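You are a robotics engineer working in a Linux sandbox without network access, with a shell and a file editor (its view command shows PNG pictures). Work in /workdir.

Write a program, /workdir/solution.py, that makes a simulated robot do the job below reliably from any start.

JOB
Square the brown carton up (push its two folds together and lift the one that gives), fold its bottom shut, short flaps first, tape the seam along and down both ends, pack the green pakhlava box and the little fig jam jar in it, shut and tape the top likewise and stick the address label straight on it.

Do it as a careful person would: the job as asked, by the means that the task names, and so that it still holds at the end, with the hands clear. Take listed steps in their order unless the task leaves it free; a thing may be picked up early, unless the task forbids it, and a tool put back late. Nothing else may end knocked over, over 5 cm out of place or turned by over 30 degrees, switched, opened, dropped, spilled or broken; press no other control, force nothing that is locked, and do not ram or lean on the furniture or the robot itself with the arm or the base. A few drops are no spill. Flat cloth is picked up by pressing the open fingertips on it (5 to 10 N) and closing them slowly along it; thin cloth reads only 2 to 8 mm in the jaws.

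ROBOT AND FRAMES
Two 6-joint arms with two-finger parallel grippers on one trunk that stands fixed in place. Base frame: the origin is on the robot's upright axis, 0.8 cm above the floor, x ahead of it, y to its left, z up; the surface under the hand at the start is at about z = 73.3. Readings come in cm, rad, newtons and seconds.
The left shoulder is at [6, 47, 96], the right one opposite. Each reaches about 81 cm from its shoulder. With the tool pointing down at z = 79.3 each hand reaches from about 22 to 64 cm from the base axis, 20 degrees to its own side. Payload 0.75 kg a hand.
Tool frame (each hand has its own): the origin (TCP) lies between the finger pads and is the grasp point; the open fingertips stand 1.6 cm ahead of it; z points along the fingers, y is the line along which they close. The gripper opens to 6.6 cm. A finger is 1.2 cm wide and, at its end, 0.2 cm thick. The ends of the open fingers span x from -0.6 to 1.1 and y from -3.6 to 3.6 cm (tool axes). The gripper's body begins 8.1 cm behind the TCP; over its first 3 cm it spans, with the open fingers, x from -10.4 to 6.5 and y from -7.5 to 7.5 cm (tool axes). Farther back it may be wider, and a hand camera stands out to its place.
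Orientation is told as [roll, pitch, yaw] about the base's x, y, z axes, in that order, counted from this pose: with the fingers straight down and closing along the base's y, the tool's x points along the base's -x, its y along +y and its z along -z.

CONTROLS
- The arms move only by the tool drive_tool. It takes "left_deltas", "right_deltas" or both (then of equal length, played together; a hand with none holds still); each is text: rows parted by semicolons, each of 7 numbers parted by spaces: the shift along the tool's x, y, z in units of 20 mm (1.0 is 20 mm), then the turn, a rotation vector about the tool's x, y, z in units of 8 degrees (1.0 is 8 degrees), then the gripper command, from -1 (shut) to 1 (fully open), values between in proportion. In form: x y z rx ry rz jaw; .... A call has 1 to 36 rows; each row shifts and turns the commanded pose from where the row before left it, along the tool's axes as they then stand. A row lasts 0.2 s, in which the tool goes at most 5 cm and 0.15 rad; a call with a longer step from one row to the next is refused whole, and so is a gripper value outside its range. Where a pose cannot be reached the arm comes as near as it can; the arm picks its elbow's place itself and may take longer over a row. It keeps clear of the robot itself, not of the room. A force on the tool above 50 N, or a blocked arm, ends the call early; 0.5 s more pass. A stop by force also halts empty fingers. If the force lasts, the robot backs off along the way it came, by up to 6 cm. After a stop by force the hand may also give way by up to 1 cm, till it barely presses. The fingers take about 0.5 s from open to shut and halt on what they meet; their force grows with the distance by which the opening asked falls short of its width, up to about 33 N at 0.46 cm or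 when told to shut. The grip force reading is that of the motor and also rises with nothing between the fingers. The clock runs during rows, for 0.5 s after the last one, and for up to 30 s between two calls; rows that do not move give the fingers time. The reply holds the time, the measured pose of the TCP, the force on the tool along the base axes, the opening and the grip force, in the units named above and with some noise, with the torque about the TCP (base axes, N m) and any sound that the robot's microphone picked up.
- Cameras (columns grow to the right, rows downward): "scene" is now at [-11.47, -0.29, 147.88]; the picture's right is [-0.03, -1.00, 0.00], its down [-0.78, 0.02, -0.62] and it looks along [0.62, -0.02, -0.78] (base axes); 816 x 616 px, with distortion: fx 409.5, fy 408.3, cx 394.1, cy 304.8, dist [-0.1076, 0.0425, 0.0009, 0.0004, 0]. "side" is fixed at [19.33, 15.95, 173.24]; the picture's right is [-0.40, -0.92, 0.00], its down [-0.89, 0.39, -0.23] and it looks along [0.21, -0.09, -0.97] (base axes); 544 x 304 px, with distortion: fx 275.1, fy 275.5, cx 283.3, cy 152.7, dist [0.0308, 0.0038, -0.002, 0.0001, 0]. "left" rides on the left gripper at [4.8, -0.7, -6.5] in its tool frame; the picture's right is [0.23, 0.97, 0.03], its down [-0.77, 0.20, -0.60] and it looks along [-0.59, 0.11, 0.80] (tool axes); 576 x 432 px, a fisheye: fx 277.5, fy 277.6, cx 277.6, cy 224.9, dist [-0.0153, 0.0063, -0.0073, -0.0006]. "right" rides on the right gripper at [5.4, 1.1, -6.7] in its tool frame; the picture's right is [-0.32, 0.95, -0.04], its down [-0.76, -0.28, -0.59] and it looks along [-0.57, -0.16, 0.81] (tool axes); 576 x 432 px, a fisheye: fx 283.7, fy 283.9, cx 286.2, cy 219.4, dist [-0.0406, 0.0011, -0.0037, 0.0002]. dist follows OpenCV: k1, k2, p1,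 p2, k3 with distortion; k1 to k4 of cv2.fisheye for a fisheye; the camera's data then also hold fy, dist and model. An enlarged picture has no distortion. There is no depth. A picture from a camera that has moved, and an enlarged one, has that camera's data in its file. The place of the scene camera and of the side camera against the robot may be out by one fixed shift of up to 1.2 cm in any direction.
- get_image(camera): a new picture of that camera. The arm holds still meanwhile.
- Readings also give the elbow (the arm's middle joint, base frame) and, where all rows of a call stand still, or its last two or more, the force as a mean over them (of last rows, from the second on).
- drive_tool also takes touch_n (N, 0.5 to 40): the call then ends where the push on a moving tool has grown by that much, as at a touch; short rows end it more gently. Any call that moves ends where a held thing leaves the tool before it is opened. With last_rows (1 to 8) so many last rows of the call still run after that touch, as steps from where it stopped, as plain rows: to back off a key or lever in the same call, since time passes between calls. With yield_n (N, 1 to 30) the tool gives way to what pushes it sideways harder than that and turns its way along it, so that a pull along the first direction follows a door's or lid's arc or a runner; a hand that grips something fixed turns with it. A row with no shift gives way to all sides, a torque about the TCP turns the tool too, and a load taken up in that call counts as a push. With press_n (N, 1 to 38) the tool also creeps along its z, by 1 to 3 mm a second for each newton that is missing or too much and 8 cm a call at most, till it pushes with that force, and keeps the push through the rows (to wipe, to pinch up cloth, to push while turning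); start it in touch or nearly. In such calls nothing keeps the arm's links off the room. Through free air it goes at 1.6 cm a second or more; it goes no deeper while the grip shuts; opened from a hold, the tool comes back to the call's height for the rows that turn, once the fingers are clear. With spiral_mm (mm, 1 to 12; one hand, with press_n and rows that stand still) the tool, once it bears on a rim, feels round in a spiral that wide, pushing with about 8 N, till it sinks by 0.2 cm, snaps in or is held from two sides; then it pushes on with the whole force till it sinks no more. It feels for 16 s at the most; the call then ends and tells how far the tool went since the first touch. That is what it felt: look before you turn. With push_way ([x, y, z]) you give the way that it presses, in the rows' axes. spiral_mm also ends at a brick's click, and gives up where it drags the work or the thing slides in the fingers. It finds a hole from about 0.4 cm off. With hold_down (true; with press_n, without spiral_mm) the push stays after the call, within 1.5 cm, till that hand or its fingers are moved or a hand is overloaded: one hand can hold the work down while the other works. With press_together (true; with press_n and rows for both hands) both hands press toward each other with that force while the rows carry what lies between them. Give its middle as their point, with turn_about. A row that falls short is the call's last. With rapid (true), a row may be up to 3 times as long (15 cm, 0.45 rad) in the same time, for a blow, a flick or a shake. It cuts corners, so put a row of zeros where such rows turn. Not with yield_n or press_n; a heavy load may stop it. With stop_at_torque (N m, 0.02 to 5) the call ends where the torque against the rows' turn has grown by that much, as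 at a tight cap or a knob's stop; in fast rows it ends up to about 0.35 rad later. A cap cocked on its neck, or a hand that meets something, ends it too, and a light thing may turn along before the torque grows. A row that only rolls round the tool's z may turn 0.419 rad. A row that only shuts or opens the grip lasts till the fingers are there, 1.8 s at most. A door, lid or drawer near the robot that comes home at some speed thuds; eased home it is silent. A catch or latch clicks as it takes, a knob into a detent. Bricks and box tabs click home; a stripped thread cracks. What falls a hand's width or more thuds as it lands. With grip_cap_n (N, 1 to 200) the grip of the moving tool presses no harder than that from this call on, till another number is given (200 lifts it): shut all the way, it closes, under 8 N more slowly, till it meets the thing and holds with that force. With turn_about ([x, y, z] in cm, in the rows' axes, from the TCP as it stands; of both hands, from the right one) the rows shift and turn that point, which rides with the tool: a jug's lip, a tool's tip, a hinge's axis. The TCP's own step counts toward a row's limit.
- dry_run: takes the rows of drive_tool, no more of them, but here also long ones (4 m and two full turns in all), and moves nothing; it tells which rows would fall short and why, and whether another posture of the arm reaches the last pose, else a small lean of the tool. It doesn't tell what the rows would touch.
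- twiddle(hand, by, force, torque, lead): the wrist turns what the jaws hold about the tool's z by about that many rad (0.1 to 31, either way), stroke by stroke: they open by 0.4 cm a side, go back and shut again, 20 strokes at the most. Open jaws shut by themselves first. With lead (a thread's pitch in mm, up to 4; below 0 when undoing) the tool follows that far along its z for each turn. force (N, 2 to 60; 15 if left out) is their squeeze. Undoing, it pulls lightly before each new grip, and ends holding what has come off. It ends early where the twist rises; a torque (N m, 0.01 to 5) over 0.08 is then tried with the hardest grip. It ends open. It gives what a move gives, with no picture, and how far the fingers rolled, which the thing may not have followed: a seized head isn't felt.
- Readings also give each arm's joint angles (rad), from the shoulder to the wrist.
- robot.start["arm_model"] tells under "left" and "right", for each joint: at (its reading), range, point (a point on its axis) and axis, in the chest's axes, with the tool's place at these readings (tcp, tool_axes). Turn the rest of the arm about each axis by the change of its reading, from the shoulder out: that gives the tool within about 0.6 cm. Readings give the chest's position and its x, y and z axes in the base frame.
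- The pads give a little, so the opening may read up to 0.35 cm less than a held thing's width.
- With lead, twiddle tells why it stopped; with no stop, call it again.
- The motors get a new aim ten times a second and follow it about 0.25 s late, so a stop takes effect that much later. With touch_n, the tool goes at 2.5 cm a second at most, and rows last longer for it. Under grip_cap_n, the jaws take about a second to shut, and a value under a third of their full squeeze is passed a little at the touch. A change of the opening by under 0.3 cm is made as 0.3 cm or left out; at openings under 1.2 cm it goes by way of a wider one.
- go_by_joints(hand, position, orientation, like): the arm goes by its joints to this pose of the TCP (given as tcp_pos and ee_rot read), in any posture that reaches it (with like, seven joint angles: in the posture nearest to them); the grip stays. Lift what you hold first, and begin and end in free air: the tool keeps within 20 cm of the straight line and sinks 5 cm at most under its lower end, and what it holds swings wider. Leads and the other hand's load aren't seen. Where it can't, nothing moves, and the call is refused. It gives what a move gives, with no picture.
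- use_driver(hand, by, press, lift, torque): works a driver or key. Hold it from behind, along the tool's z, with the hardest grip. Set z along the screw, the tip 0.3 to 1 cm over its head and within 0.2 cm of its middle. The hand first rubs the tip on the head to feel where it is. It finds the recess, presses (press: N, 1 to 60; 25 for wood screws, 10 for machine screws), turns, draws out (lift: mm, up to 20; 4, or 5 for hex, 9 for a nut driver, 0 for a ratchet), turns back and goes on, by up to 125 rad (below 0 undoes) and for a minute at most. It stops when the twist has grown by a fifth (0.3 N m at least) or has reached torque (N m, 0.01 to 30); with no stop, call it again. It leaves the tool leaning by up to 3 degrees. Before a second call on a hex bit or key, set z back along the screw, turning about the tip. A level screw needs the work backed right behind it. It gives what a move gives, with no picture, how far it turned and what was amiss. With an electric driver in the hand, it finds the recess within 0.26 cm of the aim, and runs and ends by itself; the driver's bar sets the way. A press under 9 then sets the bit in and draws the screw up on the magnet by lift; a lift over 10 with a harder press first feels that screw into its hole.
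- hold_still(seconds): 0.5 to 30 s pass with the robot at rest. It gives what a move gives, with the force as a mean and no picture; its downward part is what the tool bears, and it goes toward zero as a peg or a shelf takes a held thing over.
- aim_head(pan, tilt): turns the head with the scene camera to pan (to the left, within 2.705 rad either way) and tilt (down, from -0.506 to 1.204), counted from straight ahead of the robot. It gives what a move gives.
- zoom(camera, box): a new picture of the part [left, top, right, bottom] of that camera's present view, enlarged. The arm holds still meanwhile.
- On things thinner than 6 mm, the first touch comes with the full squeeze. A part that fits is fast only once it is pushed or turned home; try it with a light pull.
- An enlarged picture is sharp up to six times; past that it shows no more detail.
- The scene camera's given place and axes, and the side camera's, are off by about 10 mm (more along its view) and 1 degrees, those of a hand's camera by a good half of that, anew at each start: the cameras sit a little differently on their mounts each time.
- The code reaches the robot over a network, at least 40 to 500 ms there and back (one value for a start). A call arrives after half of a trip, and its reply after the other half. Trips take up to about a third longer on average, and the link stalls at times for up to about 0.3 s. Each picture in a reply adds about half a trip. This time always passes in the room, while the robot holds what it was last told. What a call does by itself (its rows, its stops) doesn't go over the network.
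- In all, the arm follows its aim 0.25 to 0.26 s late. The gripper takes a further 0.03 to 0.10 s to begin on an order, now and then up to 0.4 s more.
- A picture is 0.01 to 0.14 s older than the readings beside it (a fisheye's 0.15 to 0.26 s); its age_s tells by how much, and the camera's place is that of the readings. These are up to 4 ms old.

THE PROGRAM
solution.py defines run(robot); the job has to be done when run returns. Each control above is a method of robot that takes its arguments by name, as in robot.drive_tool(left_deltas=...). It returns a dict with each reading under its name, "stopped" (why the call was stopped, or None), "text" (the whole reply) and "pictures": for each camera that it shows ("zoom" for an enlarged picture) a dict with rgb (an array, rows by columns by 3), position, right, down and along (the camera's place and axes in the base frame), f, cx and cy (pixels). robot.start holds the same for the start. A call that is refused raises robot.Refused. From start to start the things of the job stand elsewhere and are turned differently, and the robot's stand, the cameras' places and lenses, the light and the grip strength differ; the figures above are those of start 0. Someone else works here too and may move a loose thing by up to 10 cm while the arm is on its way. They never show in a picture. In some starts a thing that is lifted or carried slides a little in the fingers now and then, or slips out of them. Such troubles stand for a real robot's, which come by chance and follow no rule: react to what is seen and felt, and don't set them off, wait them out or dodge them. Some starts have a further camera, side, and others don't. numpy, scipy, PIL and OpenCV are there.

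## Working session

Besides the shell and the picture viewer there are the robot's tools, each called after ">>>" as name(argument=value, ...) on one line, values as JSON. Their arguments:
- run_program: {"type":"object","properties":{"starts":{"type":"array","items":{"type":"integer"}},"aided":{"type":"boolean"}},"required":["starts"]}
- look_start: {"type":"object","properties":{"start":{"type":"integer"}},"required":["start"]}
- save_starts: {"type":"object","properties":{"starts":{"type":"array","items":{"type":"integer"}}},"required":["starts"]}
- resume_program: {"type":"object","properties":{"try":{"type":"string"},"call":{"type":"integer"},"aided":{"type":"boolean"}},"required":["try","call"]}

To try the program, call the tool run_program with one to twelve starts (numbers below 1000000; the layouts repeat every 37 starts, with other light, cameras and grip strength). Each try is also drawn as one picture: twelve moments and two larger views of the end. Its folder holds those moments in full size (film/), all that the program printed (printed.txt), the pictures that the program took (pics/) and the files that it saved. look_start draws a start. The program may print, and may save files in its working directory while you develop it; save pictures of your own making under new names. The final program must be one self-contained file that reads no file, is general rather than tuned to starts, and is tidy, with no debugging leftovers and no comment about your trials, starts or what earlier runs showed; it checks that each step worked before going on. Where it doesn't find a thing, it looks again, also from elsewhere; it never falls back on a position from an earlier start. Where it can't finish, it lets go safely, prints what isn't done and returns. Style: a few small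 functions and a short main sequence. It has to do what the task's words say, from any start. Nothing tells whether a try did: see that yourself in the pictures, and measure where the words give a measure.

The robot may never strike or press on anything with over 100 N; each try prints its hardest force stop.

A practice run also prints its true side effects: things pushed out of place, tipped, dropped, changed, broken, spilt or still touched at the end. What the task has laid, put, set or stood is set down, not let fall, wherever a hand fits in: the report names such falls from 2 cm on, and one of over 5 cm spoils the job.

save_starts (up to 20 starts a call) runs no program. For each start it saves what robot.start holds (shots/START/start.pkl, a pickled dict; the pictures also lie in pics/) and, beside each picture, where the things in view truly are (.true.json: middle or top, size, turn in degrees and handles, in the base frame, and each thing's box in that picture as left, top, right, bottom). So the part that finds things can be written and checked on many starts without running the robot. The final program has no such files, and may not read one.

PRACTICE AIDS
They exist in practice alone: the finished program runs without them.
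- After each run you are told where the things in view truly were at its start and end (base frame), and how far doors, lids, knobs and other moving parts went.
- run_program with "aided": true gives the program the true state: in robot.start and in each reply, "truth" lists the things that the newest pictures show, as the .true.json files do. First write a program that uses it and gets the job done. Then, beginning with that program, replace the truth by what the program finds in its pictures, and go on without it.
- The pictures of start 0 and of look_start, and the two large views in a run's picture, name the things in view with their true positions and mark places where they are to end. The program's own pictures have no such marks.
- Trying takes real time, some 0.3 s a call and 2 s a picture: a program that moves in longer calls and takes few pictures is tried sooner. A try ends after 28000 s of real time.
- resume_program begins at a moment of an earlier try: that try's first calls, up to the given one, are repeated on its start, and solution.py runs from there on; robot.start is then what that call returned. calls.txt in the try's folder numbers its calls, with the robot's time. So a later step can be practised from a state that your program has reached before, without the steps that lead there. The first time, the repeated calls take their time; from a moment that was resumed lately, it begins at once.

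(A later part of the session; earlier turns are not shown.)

```bash
cd /workdir && for f in e10 e26 e29 e30 e16 gun tp e17 e18 e19 e20 e21 e22 e23 fake; do echo "#### $f"; cat dev/$f.py; done
```

```text
#### e10
def prefold(robot):
    b,see=square(robot)
    P,u,f=cframe(b)
    def push(k,phi,r=5,z=7):
        be=np.interp(phi,[0,90,135],[10,45,60]); d=k*u*cs(be)+f*sn(be); R=frame(d*cs(25)-Z*sn(25),np.cross(Z,d))
        return tip(R,P(k*(-11.2+r*sn(phi)),-4.65-r*cs(phi),z)),R,0
    def top(h,k,z,n=0,s=4):
        R=frame(k*u*cs(65)-Z*sn(65),k*f); return forced(b,h,(tip(R,P(-k*s,0,15.8+z),x=.5),R,6),-Z*n)
    J=dict(v=24,w=40)
    b.move(left=[b.lp(-5,6,44),b.lp(-5,19,55),top('left',1,4)],v=20); b.move(left=top('left',1,0,12),v=6); see('left on top')
    b.move(right=b.rp(28,17,40)); b.move(right=b.jpath('right',*push(-1,-35,z=9),flip=1),**J)
    for h,k in(('right',-1),('left',1)):
        P,u,f=cframe(b)
        for end in(70,110):
            A=list(np.arange(0,end+1,10))
            b.move(**{h:[push(k,a) for a in A]},v=6); see('at %d'%end)
            b.move(**{h:[push(k,a) for a in A[::-2]+[-30]]},v=10,rest=3); see('back')
        if k<0:
            b.move(right=b.jpath('right',*top('right',-1,5,s=20),flip=0),**J); b.move(right=top('right',-1,4,s=9)); b.move(right=top('right',-1,0,18,s=9),v=6); see('right on top')
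            b.move(left=[top('left',1,4),top('left',1,5,s=22)]); b.move(left=b.jpath('left',*push(1,-35,z=9),flip=1),**J)
    b.move(right=top('right',-1,4,s=9),rest=5); see('released')
    return b,see
def run(robot): prefold(robot)
#### e26
def hold(b,c,yaw,n,gap=0,roll=45,az=15,el=11):
    u,f=axes(yaw); out=[]
    for h,k in(('left',1),('right',-1)):
        a=k*u*cs(az)-k*f*sn(az); R=frame(a*cs(el)-Z*sn(el),np.cross(Z,a))@rot(Z,roll*k)
        out.append(forced(b,h,(tip(R,c-k*(11.4+gap)*u),R,0),k*u*n))
    return out
def tumble(b,see,c,yaw,zt,d,c1,N=10):
    hp=c[2]-zt
    both(b,[hold(b,c,yaw,0,2.5)],v=10)
    H=lambda a:hold(b,V(*(c[:2]+(c1-c[:2])*a/90),zt+d*sn(a)+hp*cs(a)+2),yaw,N,0,45-a)
    both(b,[hold(b,c,yaw,0,.3),hold(b,c,yaw,N)]+[H(a) for a in range(0,46,15)],v=5); see('half')
    both(b,[H(a) for a in range(60,91,15)],v=5); see('top')
    both(b,[hold(b,V(*c1,zt+d-.3),yaw,N,0,-45)],v=4); see('down')
    both(b,[hold(b,V(*c1,zt+d),yaw,0,2.5,-45)],v=6); see('released')
def run(robot):
    b,see=setup(robot); yaw=-63; u,f=axes(yaw); zt=74.2; c=V(39.9,-9.15,zt+7.9)-2.45*f
    b.jump('right',*hold(b,c+10*Z,yaw,0,4)[1][:2],flip=1)
    tumble(b,see,c,yaw,zt,7.9,V(40,-9))
    both(b,[hold(b,V(40,-9,zt+26),yaw,0,5,0,15,30)],v=10); see('clear'); b.tr('wall')
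#### e29
def run(robot):
    b,see=setup(robot); P,u,f=tframe(b)
    def pose(k,s,t,z,e=50,w=0):
        R=frame(k*u*cs(e)-Z*sn(e),k*f); return tip(R,P(s,t,z)),R,w
    fl=lambda phi,r=5.8,gap=0,up=0:[pose(k,0,k*(7.3-gap+r*sn(phi)),r*cs(phi)+up,56) for k in(1,-1)]
    L,R=fl(0,gap=2,up=6); b.jump('left',*L[:2]); b.jump('right',*R[:2])
    both(b,[fl(0,gap=1.5)],v=8); steps(b,[fl(a) for a in(10,20,30,35)]); b.call('hold_still',seconds=4); see('flaring')
    both(b,[fl(0),fl(0,up=6)],v=8); see('flared'); P,u,f=tframe(b)
    sh=lambda phi,r=6,gap=0,up=0:[pose(k,k*(-11.4-gap+r*sn(phi)),0,r*cs(phi)+up,55) for k in(1,-1)]
    both(b,[sh(0,gap=2,up=5),sh(0,gap=1.5)],v=12); steps(b,[sh(a) for a in(15,35,55,75,95,115,115)]); b.call('hold_still',seconds=8); see('short')
    both(b,[sh(85),sh(50),sh(45,up=7)],v=8); see('short back'); P,u,f=tframe(b)
    lf=lambda phi,r=5.8,gap=0,up=0:[pose(k,0,k*(8.1+gap-r*sn(phi)),.6+r*cs(phi)+up,55) for k in(1,-1)]
    both(b,[lf(-20,gap=2,up=5),lf(-20,gap=1.5)],v=12); see('ready'); bias=None
    for A in((-5,5,15),(25,35),(50,60),(75,90,90)): bias=steps(b,[lf(a) for a in A],bias); see('long %d'%A[-1])
#### e30
def run(robot):
    b,see=setup(robot); P,u,f=tframe(b)
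    z=-u*cs(67)-Z*sn(67); RB=rot(u,10)@frame(z,np.cross(z,-f)); yb=-3.6*np.sign(RB[:,1]@u)
    B=lambda up:(tip(RB,P(-5+.8*max(0,up-3.5),0,-.6+up),y=yb),RB,6.6)
    def A(k,beta,w,back=0,e=22):
        r=Z*cs(beta)-k*f*sn(beta); z=k*u*cs(e)-r*sn(e); R=frame(z,np.cross(r,k*u))
        n=np.cross(r,k*u); return tip(R,P(-k*7.8,k*7.5,.0)+4.8*r+.2*n-back*z),R,w
    b.move(right=b.jpath('right',*B(8)),left=b.jpath('left',*A(1,-15,5,7)),v=17)
    b.move(right=[B(3),B(0)],v=6); see('held')
    b.move(left=[A(1,-15,5),A(1,-15,0)],v=6,rest=4); see('pinched')
    b.move(left=[A(1,a,0) for a in range(-5,36,10)],w=20); see('35')
    b.move(right=[B(11)],v=8); b.move(left=[A(1,a,0) for a in range(45,76,10)],w=20); b.call('hold_still',seconds=5); see('75')
    b.move(left=[A(1,60,0),A(1,45,0),A(1,45,2),A(1,45,2),A(1,45,2,7)],v=8); see('off'); P,u,f=tframe(b)
    b.move(right=b.jpath('right',*A(-1,-15,5,7)),v=17); b.move(right=[A(-1,-15,5),A(-1,-15,0)],v=6,rest=4); see('pinched')
    b.move(right=[A(-1,a,0) for a in range(-5,76,10)],w=20); b.call('hold_still',seconds=5); see('75')
    b.move(right=[A(-1,60,0),A(-1,45,0),A(-1,45,2),A(-1,45,2),A(-1,45,2,7)],v=8); see('off')
#### e16
def run(robot):
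    b,see=setup(robot); P,u,f=uframe(b)
    def pose(k,s,t,z,e=50,w=0):
        R=frame(k*u*cs(e)-Z*sn(e),k*f); return tip(R,P(s,t,z)),R,w
    def lf(phi,r=5.8,gap=0): return [pose(k,0,k*(7.9+gap-r*sn(phi)),.6+r*cs(phi),50) for k in(1,-1)]
    both(b,[(lf(28,gap=1)[0],lf(50,gap=1)[1])],v=8)
    bias={'left':-1.5*f,'right':.5*f}
    for a,c in((40,65),(50,72),(60,78),(70,82),(80,86),(90,90),(90,90)):
        T={'left':lf(a)[0],'right':lf(c)[1]}
        b.move(**{h:(T[h][0]+bias[h],)+T[h][1:] for h in T},v=4)
        for h in T: bias[h]=bias[h]+T[h][0]-b.pose(h)[0]
        if a==60: see('60')
    b.call('hold_still',seconds=8); see('held'); P,u,f=uframe(b)
    both(b,[(pose(1,0,3.5,4),pose(-1,0,-3.5,4)),(pose(1,-2,3,8),pose(-1,4,-3,9))],v=6); see('up'); P,u,f=uframe(b)
    b.move(left=[pose(1,-8,0,8,55,6)],right=pose(-1,14,-5,12,50))
    b.move(left=[forced(b,'left',pose(1,-8,0,.6,55,6),-14*Z)],v=6); see('held')
    p,R=gat(V(0,0,0),V(51.8,-50,77.1),rot(Z,33))
    b.jump('right',p+22*Z,R); b.move(right=[(p+8*Z,R,6)]); b.move(right=(p,R,6),v=6); b.move(right=(None,None,0),rest=4); b.load['right']=.5; b.move(right=(p+25*Z,),v=12)
    b.move(right=b.jpath('right',*gat(RO,P(17,0,2),use(-u))),v=24,w=40); see('gun'); b.pic('left'); b.pic('side')
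#### gun
GP=V(-4.5,-1.75,-.6); GR=frame(-Z,Y); RO=V(14.15,-5.05,0)
def gat(pt,where,Gn): return where+Gn@(GP-pt),Gn@GR
def use(fw,lean=0):
    up=Z*cs(lean)+fw*sn(lean); fw=fw*cs(lean)-Z*sn(lean)
    return np.column_stack([fw,up,np.cross(fw,up)])@np.column_stack([V(cs(-120),sn(-120),0),V(cs(150),sn(150),0),-Z]).T
FAKE_EXTRA=[{'name':'red tape gun','centre':[50,-46,77],'yaw':20}]
from scipy.optimize import least_squares
def truegun(b,h='right'):
    global GP,GR
    t=b.truth.get('red tape gun')
    if not t or 'handles' not in t: return log('no gun truth')
    p,R=b.pose(h); G0=R@GR.T; c=V(*t['centre'])
    def res(r):
        G=Rot.from_rotvec(r).as_matrix()@G0
        return np.r_[(G@V(-9.35,-1.78,0)+c-t['handles'][0])/.05,(np.degrees(np.arccos(G[2,2]))-t['tilt'])/.3,r*.1]
    G=Rot.from_rotvec(least_squares(res,np.zeros(3)).x).as_matrix()@G0
    log('   gun: grip',F(G.T@(p-c)),'turn',F(np.degrees(Rot.from_matrix(frame(-Z,Y).T@G.T@R).as_rotvec()),0),'roller',F(c+G@RO),'tilt',t['tilt'])
    return G.T@(p-c),G.T@R,c+G@RO,G
#### tp
GP=V(-4.9,-2.4,-.5); GR=frame(-Z,Y)@Rot.from_rotvec(np.radians([-43,-1,172])).as_matrix()
def tsetup(robot):
    b,see=setup(robot); P,u,f=uframe(b)
    def look(tag,pic=None):
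        see(tag); g=truegun(b)
        if g: P,u,f=uframe(b); up=g[3]@V(cs(150),sn(150),0); log('   roller stz',F(np.array([u,f,Z])@(g[2]-P(0,0,0))),'lean %.0f'%np.degrees(np.arctan2(-up@u,up[2])))
        if pic: b.pic(pic)
    g=lambda s,z,lean,n=0*Z:forced(b,'right',gat(RO,P(s,0,z),use(-u,lean)),n)
    return b,see,look,g,P,u,f
#### e17
def run(robot):
    global GP,GR
    b,see=setup(robot); P,u,f=uframe(b)
    GP=V(-4,-1.75,-.6); GR=frame(X*sn(25)-Z*cs(25),-Y)
    p,R=gat(V(0,0,0),V(51.7,-49.8,77.1),rot(Z,35))
    b.jump('right',p+22*Z,R); b.move(right=[(p-8*R[:,2],R,5)]); b.move(right=(p,R,5),v=6); b.move(right=(None,None,0),rest=4); b.load['right']=.55; b.move(right=(p+25*Z,),v=8)
    b.move(right=b.jpath('right',*gat(RO,P(17,0,2),use(-u)),flip=0),v=24,w=40); see('gun'); GP,GR=(truegun(b) or (GP,GR))[:2]
    def look(tag,pic=True):
        see(tag); g=truegun(b)
        if g: P,u,f=uframe(b); up=g[3]@V(cs(150),sn(150),0); log('   roller stz',F(np.array([u,f,Z])@(g[2]-P(0,0,0))),'lean %.0f'%np.degrees(np.arctan2(-up@u,up[2])))
        if pic: b.pic('left')
    g=lambda s,z,lean,n=0*Z:forced(b,'right',gat(RO,P(s,0,z),use(-u,lean)),n)
    b.move(right=[g(17,2,0),g(16,-4.5,-25)],v=8); look('near',False)
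    b.move(right=[g(14,-4.5,-25),g(11,-4.5,-25)],v=4); look('wall',False)
    b.move(right=[g(11,0,-25),g(11,.8,-25),g(9,1,-10,-6*Z)],v=4); look('corner')
    b.move(right=[g(2,1,0,-6*Z)],v=4); look('mid')
    b.move(right=[g(2,5,0)],v=4); look('up'); b.pic('side')
#### e18
def run(robot):
    b,see,look,g,P,u,f=tsetup(robot)
    b.move(right=g(1,1,0,-6*Z),v=4)
    def L(s,t,z,az=65,e=55):
        d=u*cs(az)-f*sn(az); R=frame(d*cs(e)-Z*sn(e),np.cross(Z,d)); return tip(R,P(s,t,z)),R,0
    b.move(left=(b.cmd['left'][0]+6*Z-3*u,)); look('let go')
    b.move(left=[L(-5,6.3,4),forced(b,'left',L(-5,6.3,.7),-9*Z)],v=8)
    b.move(right=[g(-10,1,5,-6*Z),g(-14,1,15,-2*Z)],v=4); look('end','left')
    b.move(right=[g(-13,-1,20),g(-11,-3,20),g(-11,-6,20)],v=4); look('down','left')
    b.move(right=[g(-11,-6,5)],v=4,w=15); look('lean 5')
    b.move(right=[g(-18,-6,5)],v=4); look('off','left'); b.pic('side')
#### e19
def run(robot):
    b,see,look,g,P,u,f=tsetup(robot)
    b.move(right=[g(-15,-1,35),g(-11,-1,35)],v=4); look('on wall')
    b.move(right=[g(-11,-6,35)],v=4); look('down','left')
    b.move(right=[g(-11,-6,20)],v=4,w=15); look('lean 20')
    b.move(right=[g(-11.5,-6,5)],v=4,w=15); look('lean 5','left')
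    b.move(right=[g(-12.5,-6,-10)],v=4,w=15); look('lean -10','left')
    b.move(right=[g(-19,-4,10)],v=4); look('off','left'); b.pic('side')
#### e20
def run(robot):
    b,see,look,g,P,u,f=tsetup(robot)
    def go(*a,v=4,w=20):
        b.move(right=[g(*a)],v=v,w=w); b.pic('left'); log('  ',a)
    go(-14.5,-7,15); go(-13.5,-10,22); go(-13,-13,25); go(-20,-13,0); go(-24,-8,-30); go(-30,-4,-50); b.pic('side')
#### e21
def run(robot):
    b,see,look,g,P,u,f=tsetup(robot)
    for a in[(s,-2,0) for s in(-19,-20.5,-22)]+[(-24,0,-5),(-26,2,-12),(-29,3,-25),(-33,3,-40),(-33,3,-55),(-33,3,-70)]:
        b.move(right=[g(*a)],v=4,w=20); log('  ',a)
        if 'snap' in b.last['text']: break
    look('end','left'); b.pic('side')
    b.move(right=[g(-20,6,-25),g(0,6,-10)])
    b.move(left=(b.cmd["left"][0]+5*Z-8*u+8*f,)); p,R=gat(V(0,0,0),V(51.7,-49.8,77.1),rot(Z,35))
    b.move(right=b.jpath('right',p+15*Z,R,flip=0)); b.move(right=(p+.3*Z,),v=8); b.load['right']=0; b.move(right=[(p,R,5),(p,R,5),(p,R,5),(p,R,5),(p-12*R[:,2],)])
    see('done')
    R=frame(-u*cs(50)-Z*sn(50),-f); b.jump('right',P(20,0,-2),R); b.move(right=(None,None,6.6),rest=2); b.pic('right')
    R=frame(u*cs(50)-Z*sn(50),f); b.move(left=[(P(-20,0,5),R,6.6),(P(-20,0,-2),R,6.6)]); b.pic('left')
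#### e22
FAKE_EXTRA=[]
def run(robot):
    b=Bot(robot); u,f=axes(-56); o=V(51.8,21.5,81.7)
    def see(tag,box=[150,230,290,335]): b.pic('scene',box); b.tr('label')
    d=u*cs(30)+f*sn(30); R=frame(d*cs(22)-Z*sn(22),-Z); p=tip(R,o-2.2*u-4.4*f)
    b.move(left=(b.cmd['left'][0]+10*Z,))
    b.jump('left',p-5*d+8*Z,R,flip=FL); b.move(left=(p-5*d,R,3)); b.pic('left')
    b.move(left=(p,R,3),v=5); see('at'); b.pic('left')
    b.move(left=(p,R,0),rest=3); see('shut')
    b.move(left=(p-3*f+.5*Z,),v=3); see('pull')
    b.move(left=(p-11*f+3*Z,),v=5); see('off',[130,250,270,355]); b.pic('left')
FL=1
#### e23
FAKE_EXTRA=[{'name':'brown carton','centre':[33.6,-12.6,86.8],'yaw':-41}]
def run(robot):
    b,see0=setup(robot); P,u,f=uframe(b)
    def see(tag): b.pic('scene',[290,215,450,335]); log(tag); b.tr('address')
    d=rot(Z,-60)@u; R=frame(d*cs(22)-Z*sn(22),-Z); L=lambda z,w=0,back=0:(tip(R,P(-4.4,5.5,z))-back*d,R,w)
    RR=frame(Y*cs(65)-Z*sn(65),-X); Q=lambda s,t,z,n=0:forced(b,'right',(tip(RR,P(s,t,z),x=.5),RR,3),-n*Z)
    b.move(left=(b.cmd['left'][0]+20*Z,)); b.jump('right',*Q(16,0,8)[:2])
    b.move(left=b.jpath('left',*L(10)),right=Q(10,3,8)); see('above')
    b.move(left=L(4),v=4); see('z4')
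    b.move(left=L(.7),v=3); see('z.7')
    b.move(right=[Q(2,3.3,4),Q(2,3.3,.3,4)],v=6); see('pressed')
    b.move(left=L(1.2,1.3),rest=3); see('open')
    b.move(left=L(1.2,1.3,6),v=3); see('back')
    b.move(right=[Q(-5,3.3,.3,4),Q(-5,3.3,3),Q(10,3,8)],v=5); see('wiped')
#### fake
"""python3 dev/fake.py START [truth.pkl]: runs solution.py on a kinematic stand-in (reach check only)."""
import sys,os,pickle,json,runpy,numpy as np
from scipy.spatial.transform import Rotation as Rot
os.makedirs('/tmp/fake',exist_ok=True); os.chdir('/tmp/fake')
M=runpy.run_path('/workdir/solution.py'); DOWN=np.diag([-1.,1,-1])
class Fake:
    class Refused(Exception): pass
    def __init__(s,n):
        s.start=pickle.load(open(f'/workdir/shots/{n}/start.pkl','rb'))
        s.start['truth']=json.load(open(f'/workdir/shots/{n}/pics/000_scene.true.json'))['things']+M.get('FAKE_EXTRA',[])
        if len(sys.argv)>2: s.start={**pickle.load(open('/workdir/'+sys.argv[2],'rb')),'pictures':s.start['pictures']}
        s.start['truth']=M.get('FAKE_EXTRA',[])+s.start['truth']
        s.r=dict(s.start); s.P={h:(np.array(s.r[h+'_tcp_pos']),Rot.from_euler('xyz',s.r[h+'_ee_rot']).as_matrix()@DOWN) for h in('left','right')}
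    def drive_tool(s,left_deltas=None,right_deltas=None,**k):
        for h,d in(('left',left_deltas),('right',right_deltas)):
            if not d: continue
            p,R=s.P[h]; q=np.delete(s.r[h+'_joint angles'],2)
            for row in d.split(';'):
                a=np.array(row.split(),float); assert np.linalg.norm(a[:3])<=2.5 and np.linalg.norm(a[3:6])*8<8.6,row
                p=p+R@a[:3]*2; R=R@Rot.from_rotvec(np.radians(a[3:6]*8)).as_matrix(); q=M['ik'](h,p,R,q)[0]
            s.P[h]=p,R; s.r.update({h+'_tcp_pos':list(p),h+'_ee_rot':list(Rot.from_matrix(R@DOWN).as_euler('xyz')),h+'_joint angles':list(np.insert(q,2,0)),h+'_gripper_width':3.3*(a[6]+1)})
        return dict(s.r)
    def go_by_joints(s,hand,position,orientation,like):
        h=hand; s.P[h]=np.array(position),Rot.from_euler('xyz',orientation).as_matrix()@DOWN
        s.r.update({h+'_tcp_pos':position,h+'_ee_rot':orientation,h+'_joint angles':like}); return dict(s.r)
    def get_image(s,camera): return s.zoom(camera,0)
    def zoom(s,camera,box): return {'pictures':{'zoom':s.start['pictures'][camera],**s.start['pictures']},'truth':s.start['truth']}
    def __getattr__(s,n): return lambda **k:dict(s.r)
try: M['run'](Fake(sys.argv[1])); print('fake ok')
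except Exception as e:
    import traceback; print('FAKE FAILED',repr(e),[(f.lineno,f.name) for f in traceback.extract_tb(e.__traceback__)[1:]])
finally: os.system("grep -E 'UNREACH|fast|HIT' log.txt | head -8")
```

View /workdir/start0/pics/000_scene.png

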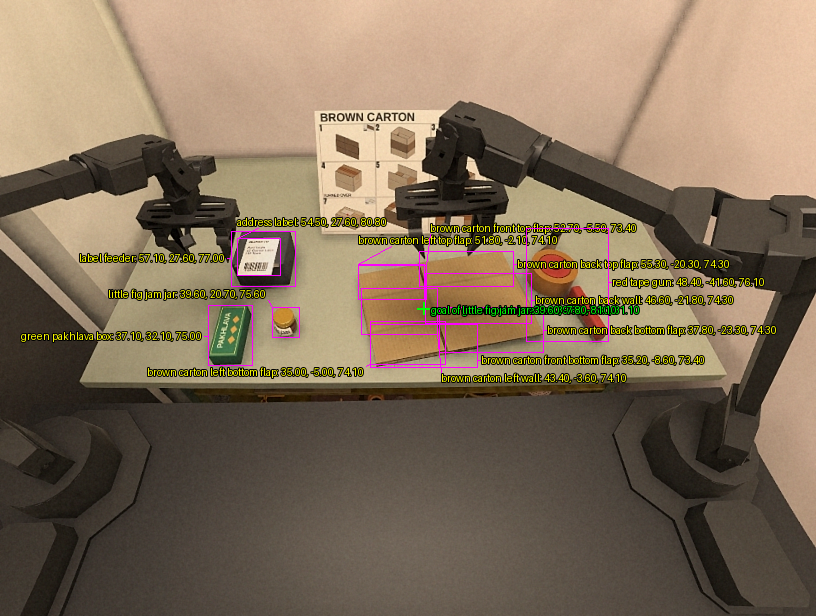

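```bash
cd /workdir && python3 - <<'E'
import json,pickle
t=json.load(open('shots/0/pics/000_scene.true.json'))
print({k:v for k,v in t.items() if k!='things'})
for x in t['things']: print({k:v for k,v in x.items() if k not in('box',)})
for n in range(20):
    T={}
    for cam in('left','right','side','scene'):
        try: T.update({x['name']:x for x in json.load(open(f'shots/{n}/pics/000_{cam}.true.json'))['things']})
        except Exception as e: pass
    s=pickle.load(open(f'shots/{n}/start.pkl','rb'))
    def g(k):
        x=[v for kk,v in T.items() if kk==k or (k!='brown carton' and k in kk and 'goal' not in kk)]
        return '%5.1f,%5.1f/%4d'%(*x[0]['centre'][:2],x[0].get('yaw',0)) if x else ' '*16
    print('%2d'%n,'C',g('brown carton'),'G',g('gun'),'J',g('jar'),'B',g('pakh'),'L',g('address'),'F',g('leaflet'),'side' in s['pictures'],[round(x) for x in s['left_tcp_pos']+s['right_tcp_pos']])
E
cat dev/vw.py; cat last.sh; cat mont.py
```

```text
{'time_s': 0.0}
{'name': 'brown carton', 'centre': [44.0, -7.0, 73.4], 'size': [22.0, 10.1, 0.4], 'yaw': -80.0, 'tilt': 0, 'foot_top_z': [73.2, 73.6]}
{'name': 'green pakhlava box', 'centre': [37.1, 32.1, 75.0], 'size': [12.7, 5.8, 3.6], 'yaw': 0.0, 'tilt': 0, 'foot_top_z': [73.2, 76.8]}
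{'name': 'brown carton inside', 'top': [39.6, -7.8, 81.1], 'size': [20.8, 13.8], 'yaw': -80.0}
{'name': 'little fig jam jar', 'centre': [39.6, 20.7, 75.6], 'size': [5.1, 5.1, 4.7], 'yaw': -108.0, 'tilt': 0, 'foot_top_z': [73.2, 78.0]}
{'name': 'address label', 'centre': [54.5, 27.6, 80.8], 'size': [7.6, 11.4, 0.0], 'yaw': -91.0, 'tilt': 0, 'foot_top_z': [80.7, 80.8]}
{'name': 'label feeder', 'centre': [57.1, 27.6, 77.0], 'size': [12.0, 11.8, 7.5], 'yaw': -91.0, 'tilt': 0, 'foot_top_z': [73.2, 80.7]}
{'name': 'brown carton left bottom flap', 'centre': [35.0, -5.0, 74.1], 'handles': [[32.5, -7.9, 74.2]], 'moves': 'turns', 'axis': [0.17, -0.98, 0.03], 'pivot': [38.8, -4.4, 74.1], 'now': 0.0, 'shut_open': [90.0, 0.0]}
{'name': 'brown carton front bottom flap', 'centre': [35.2, -8.6, 73.4], 'handles': [[31.7, -5.6, 73.4]], 'moves': 'turns', 'axis': [-0.17, 0.99, 0.0], 'pivot': [39.0, -7.9, 73.4], 'now': 0.0, 'shut_open': [90.0, 0.0]}
{'name': 'brown carton left wall', 'centre': [43.4, -3.6, 74.1], 'moves': 'turns', 'axis': [-0.99, -0.17, 0.0], 'pivot': [44.7, -11.0, 74.2], 'now': 2.0, 'shut_open': [90.0, 0.0]}
{'name': 'brown carton back bottom flap', 'centre': [37.8, -23.3, 74.3], 'handles': [[35.5, -27.3, 74.3]], 'moves': 'turns', 'axis': [0.17, -0.99, 0.0], 'pivot': [41.6, -22.7, 74.3], 'now': 0.0, 'shut_open': [90.0, 0.0]}
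{'name': 'brown carton back wall', 'centre': [46.6, -21.8, 74.3], 'moves': 'turns', 'axis': [-0.99, -0.17, 0.0], 'pivot': [48.5, -32.6, 74.1], 'now': 178.0, 'shut_open': [90.0, 0.0]}
{'name': 'brown carton left top flap', 'centre': [51.8, -2.1, 74.1], 'handles': [[54.7, -1.6, 74.1]], 'moves': 'turns', 'axis': [-0.17, 0.98, -0.03], 'pivot': [48.0, -2.8, 74.1], 'now': 0.0, 'shut_open': [90.0, 0.0]}
{'name': 'brown carton front top flap', 'centre': [52.7, -5.5, 73.4], 'handles': [[55.7, -5.0, 73.4]], 'moves': 'turns', 'axis': [0.17, -0.99, 0.0], 'pivot': [49.0, -6.1, 73.4], 'now': 0.0, 'shut_open': [90.0, 0.0]}
{'name': 'brown carton back top flap', 'centre': [55.3, -20.3, 74.3], 'handles': [[58.3, -19.7, 74.3]], 'moves': 'turns', 'axis': [-0.17, 0.99, 0.0], 'pivot': [51.6, -20.9, 74.3], 'now': 0.0, 'shut_open': [90.0, 0.0]}
{'name': 'red tape gun', 'centre': [48.4, -41.6, 76.1], 'size': [30.7, 12.5, 5.8], 'yaw': 11.0, 'tilt': 0, 'foot_top_z': [73.2, 79.0], 'handles': [[39.6, -45.1, 76.1]]}
 0 C  44.0, -7.0/ -80 G  48.4,-41.6/  11 J  39.6, 20.7/-108 B  37.1, 32.1/   0 L  54.5, 27.6/ -91 F                  True [39, 30, 97, 34, -10, 103]
 1 C  42.8,-10.7/ -57 G                  J  33.2, 11.1/ -67 B  35.9, 30.3/  13 L  51.0, 21.1/ -85 F                  True [31, 17, 106, 34, -11, 100]
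 2 C  42.3, -3.1/ -74 G                  J  34.1, 23.0/ -85 B  35.8, 37.5/  -2 L  51.8, 31.6/ -87 F                  True [37, 32, 107, 28, -5, 107]
 3 C  39.1,-11.7/ -72 G                  J  32.5, 20.8/ -97 B  34.1, 31.5/ -30 L  51.8, 21.5/ -56 F                  True [32, 14, 101, 33, -12, 100]
 4 C  44.1, -4.7/ -77 G                  J  43.4, 16.3/ -79 B  38.1, 22.9/  15 L  53.4, 21.8/ -97 F                  True [41, 30, 98, 35, -6, 102]
 5 C  35.6, -4.4/ -66 G                  J  32.7, 19.1/ -69 B  35.6, 29.4/  17 L  50.8, 26.9/ -98 F                  True [40, 26, 100, 28, -6, 104]
 6 C  49.3, -5.6/ -79 G                  J  38.2, 18.6/-108 B  35.5, 30.1/  38 L  54.5, 25.2/ -97 F                  True [34, 24, 103, 27, -9, 106]
 7 C  40.5, -2.7/ -82 G                  J  39.4, 21.6/ -87 B  43.0, 35.0/  -2 L  59.7, 35.5/-117 F                  True [42, 39, 102, 35, -5, 97]
 8 C  39.8, -3.8/ -88 G                  J  32.2, 27.2/ -66 B  36.9, 38.0/  15 L  50.0, 28.7/-108 F                  True [38, 35, 103, 28, -6, 105]
 9 C  42.7, -6.4/-105 G                  J  33.4, 21.2/ -84 B  35.9, 32.4/  25 L  49.7, 30.7/ -91 F                  True [42, 32, 106, 28, -5, 105]
10 C  39.6, -3.4/ -69 G                  J  33.6, 25.4/-101 B  35.1, 33.6/ -26 L  53.6, 29.5/ -85 F                  True [45, 32, 102, 35, -6, 98]
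11 C  46.3, -9.0/-101 G                  J  44.6, 20.8/-114 B  44.0, 29.9/ -10 L  59.9, 21.0/ -87 F                  True [39, 25, 98, 34, -7, 98]
12 C  42.4,  1.2/-101 G                  J  35.5, 25.6/ -91 B  36.1, 36.3/   7 L  51.5, 33.2/ -89 F                  True [38, 37, 99, 29, 0, 103]
13 C  47.1,-12.5/ -80 G                  J  46.3, 12.4/-118 B  45.2, 28.7/  -8 L  58.4, 23.8/ -89 F                  True [30, 18, 107, 34, -10, 102]
14 C  39.8,-10.5/ -86 G                  J  36.2, 17.4/-115 B  32.1, 34.8/ -40 L  49.2, 23.6/ -67 F  76.3,  0.2/ -85 True [32, 16, 107, 35, -7, 96]
15 C  44.9, -9.4/ -78 G  53.0,-43.8/  47 J  40.9, 22.6/-119 B  34.9, 31.1/   1 L  51.7, 26.5/ -94 F                  True [36, 21, 106, 34, -10, 99]
16 C  36.6,-17.8/ -86 G  39.6,-53.7/  61 J  36.1,  7.7/-101 B  38.4, 21.8/ -22 L  52.0, 14.7/ -96 F  72.2,-20.8/ -96 True [28, 6, 108, 36, -20, 103]
17 C  39.0, -4.5/ -88 G                  J  34.0, 21.6/ -75 B  32.2, 34.6/  -3 L  49.1, 27.2/ -91 F                  True [40, 29, 106, 29, -2, 101]
18 C  42.0, -6.8/ -93 G                  J  40.6, 19.7/-110 B  32.0, 33.7/   0 L  51.0, 24.8/-107 F                  True [43, 30, 97, 28, -7, 95]
19 C  35.8, -1.9/ -77 G                  J  37.6, 24.9/ -67 B  32.8, 35.6/  -9 L  49.4, 33.5/ -84 F                  True [37, 37, 105, 29, -2, 101]
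import sys,os; os.chdir('/tmp'); exec(open('/workdir/dev/lib1.py').read()); os.chdir('/workdir')
def virt(c,target,fov,W=480,H=400,up=Z):
    """upright pinhole view from camera c toward target; fov = width in cm at the target"""
    d=target-c['position']; a=unit(d); r=unit(np.cross(a,up)); dn=np.cross(a,r)
    im=rectify(c,target,r,dn,fov,fov*H/W,W/fov)
    return dict(rgb=im,position=c['position'],right=r,down=dn,along=a,f=W/fov*np.linalg.norm(d),cx=W/2,cy=H/2)
def line(c,Ps,col=(0,255,0)):
    cv2.polylines(c['rgb'],[np.int32(project(c,np.array(Ps))*8)],False,col,1,cv2.LINE_AA,3)
def state(f):
    s=pickle.load(open(f,'rb')); s['T']={t['name']:t for t in s['truth']}
    s['pose']={h:(V(*s[h+'_tcp_pos']),Rot.from_euler('xyz',s[h+'_ee_rot']).as_matrix()@DOWN) for h in('left','right')}; return s
#!/bin/bash
# last.sh cols width [pattern]
cd /workdir; d=$(ls -d runs/* | tail -1); echo $d; cat $d/log.txt | cut -c1-${CUT:-190} | tail -${N:-60}; python3 mont.py ${1:-3} ${2:-500} $(ls $d/pics/*.png | grep -v /000_ | grep -E "${3:-.}")
import sys
from PIL import Image, ImageDraw
def mont(files,out='m.png',cols=2,w=800):
    ims=[Image.open(f).convert('RGB') for f in files]
    ims=[i.resize((w,int(i.height*w/i.width)),Image.LANCZOS) for i in ims]
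    h=max(i.height for i in ims); rows=(len(ims)+cols-1)//cols
    W=Image.new('RGB',(cols*w,rows*h))
    for k,i in enumerate(ims):
        ImageDraw.Draw(i).text((3,3),files[k].split('/')[-1],fill=(255,255,0))
        W.paste(i,((k%cols)*w,(k//cols)*h))
    W.save(out)
if __name__=='__main__':
    mont(sys.argv[3:],cols=int(sys.argv[1]),w=int(sys.argv[2]))
```

```bash
cd /workdir && python3 - <<'E'
import cv2,numpy as np
ims=[]
for n in range(20):
    im=cv2.imread(f'shots/{n}/pics/000_scene.png')[70:430,100:716]
    im=cv2.resize(im,(462,270),interpolation=cv2.INTER_AREA); cv2.putText(im,str(n),(5,20),0,.7,(0,0,255),2); ims.append(im)
cv2.imwrite('m.png',np.vstack([np.hstack(ims[i:i+4]) for i in range(0,20,4)]))
E
```

```text
(no output)
```

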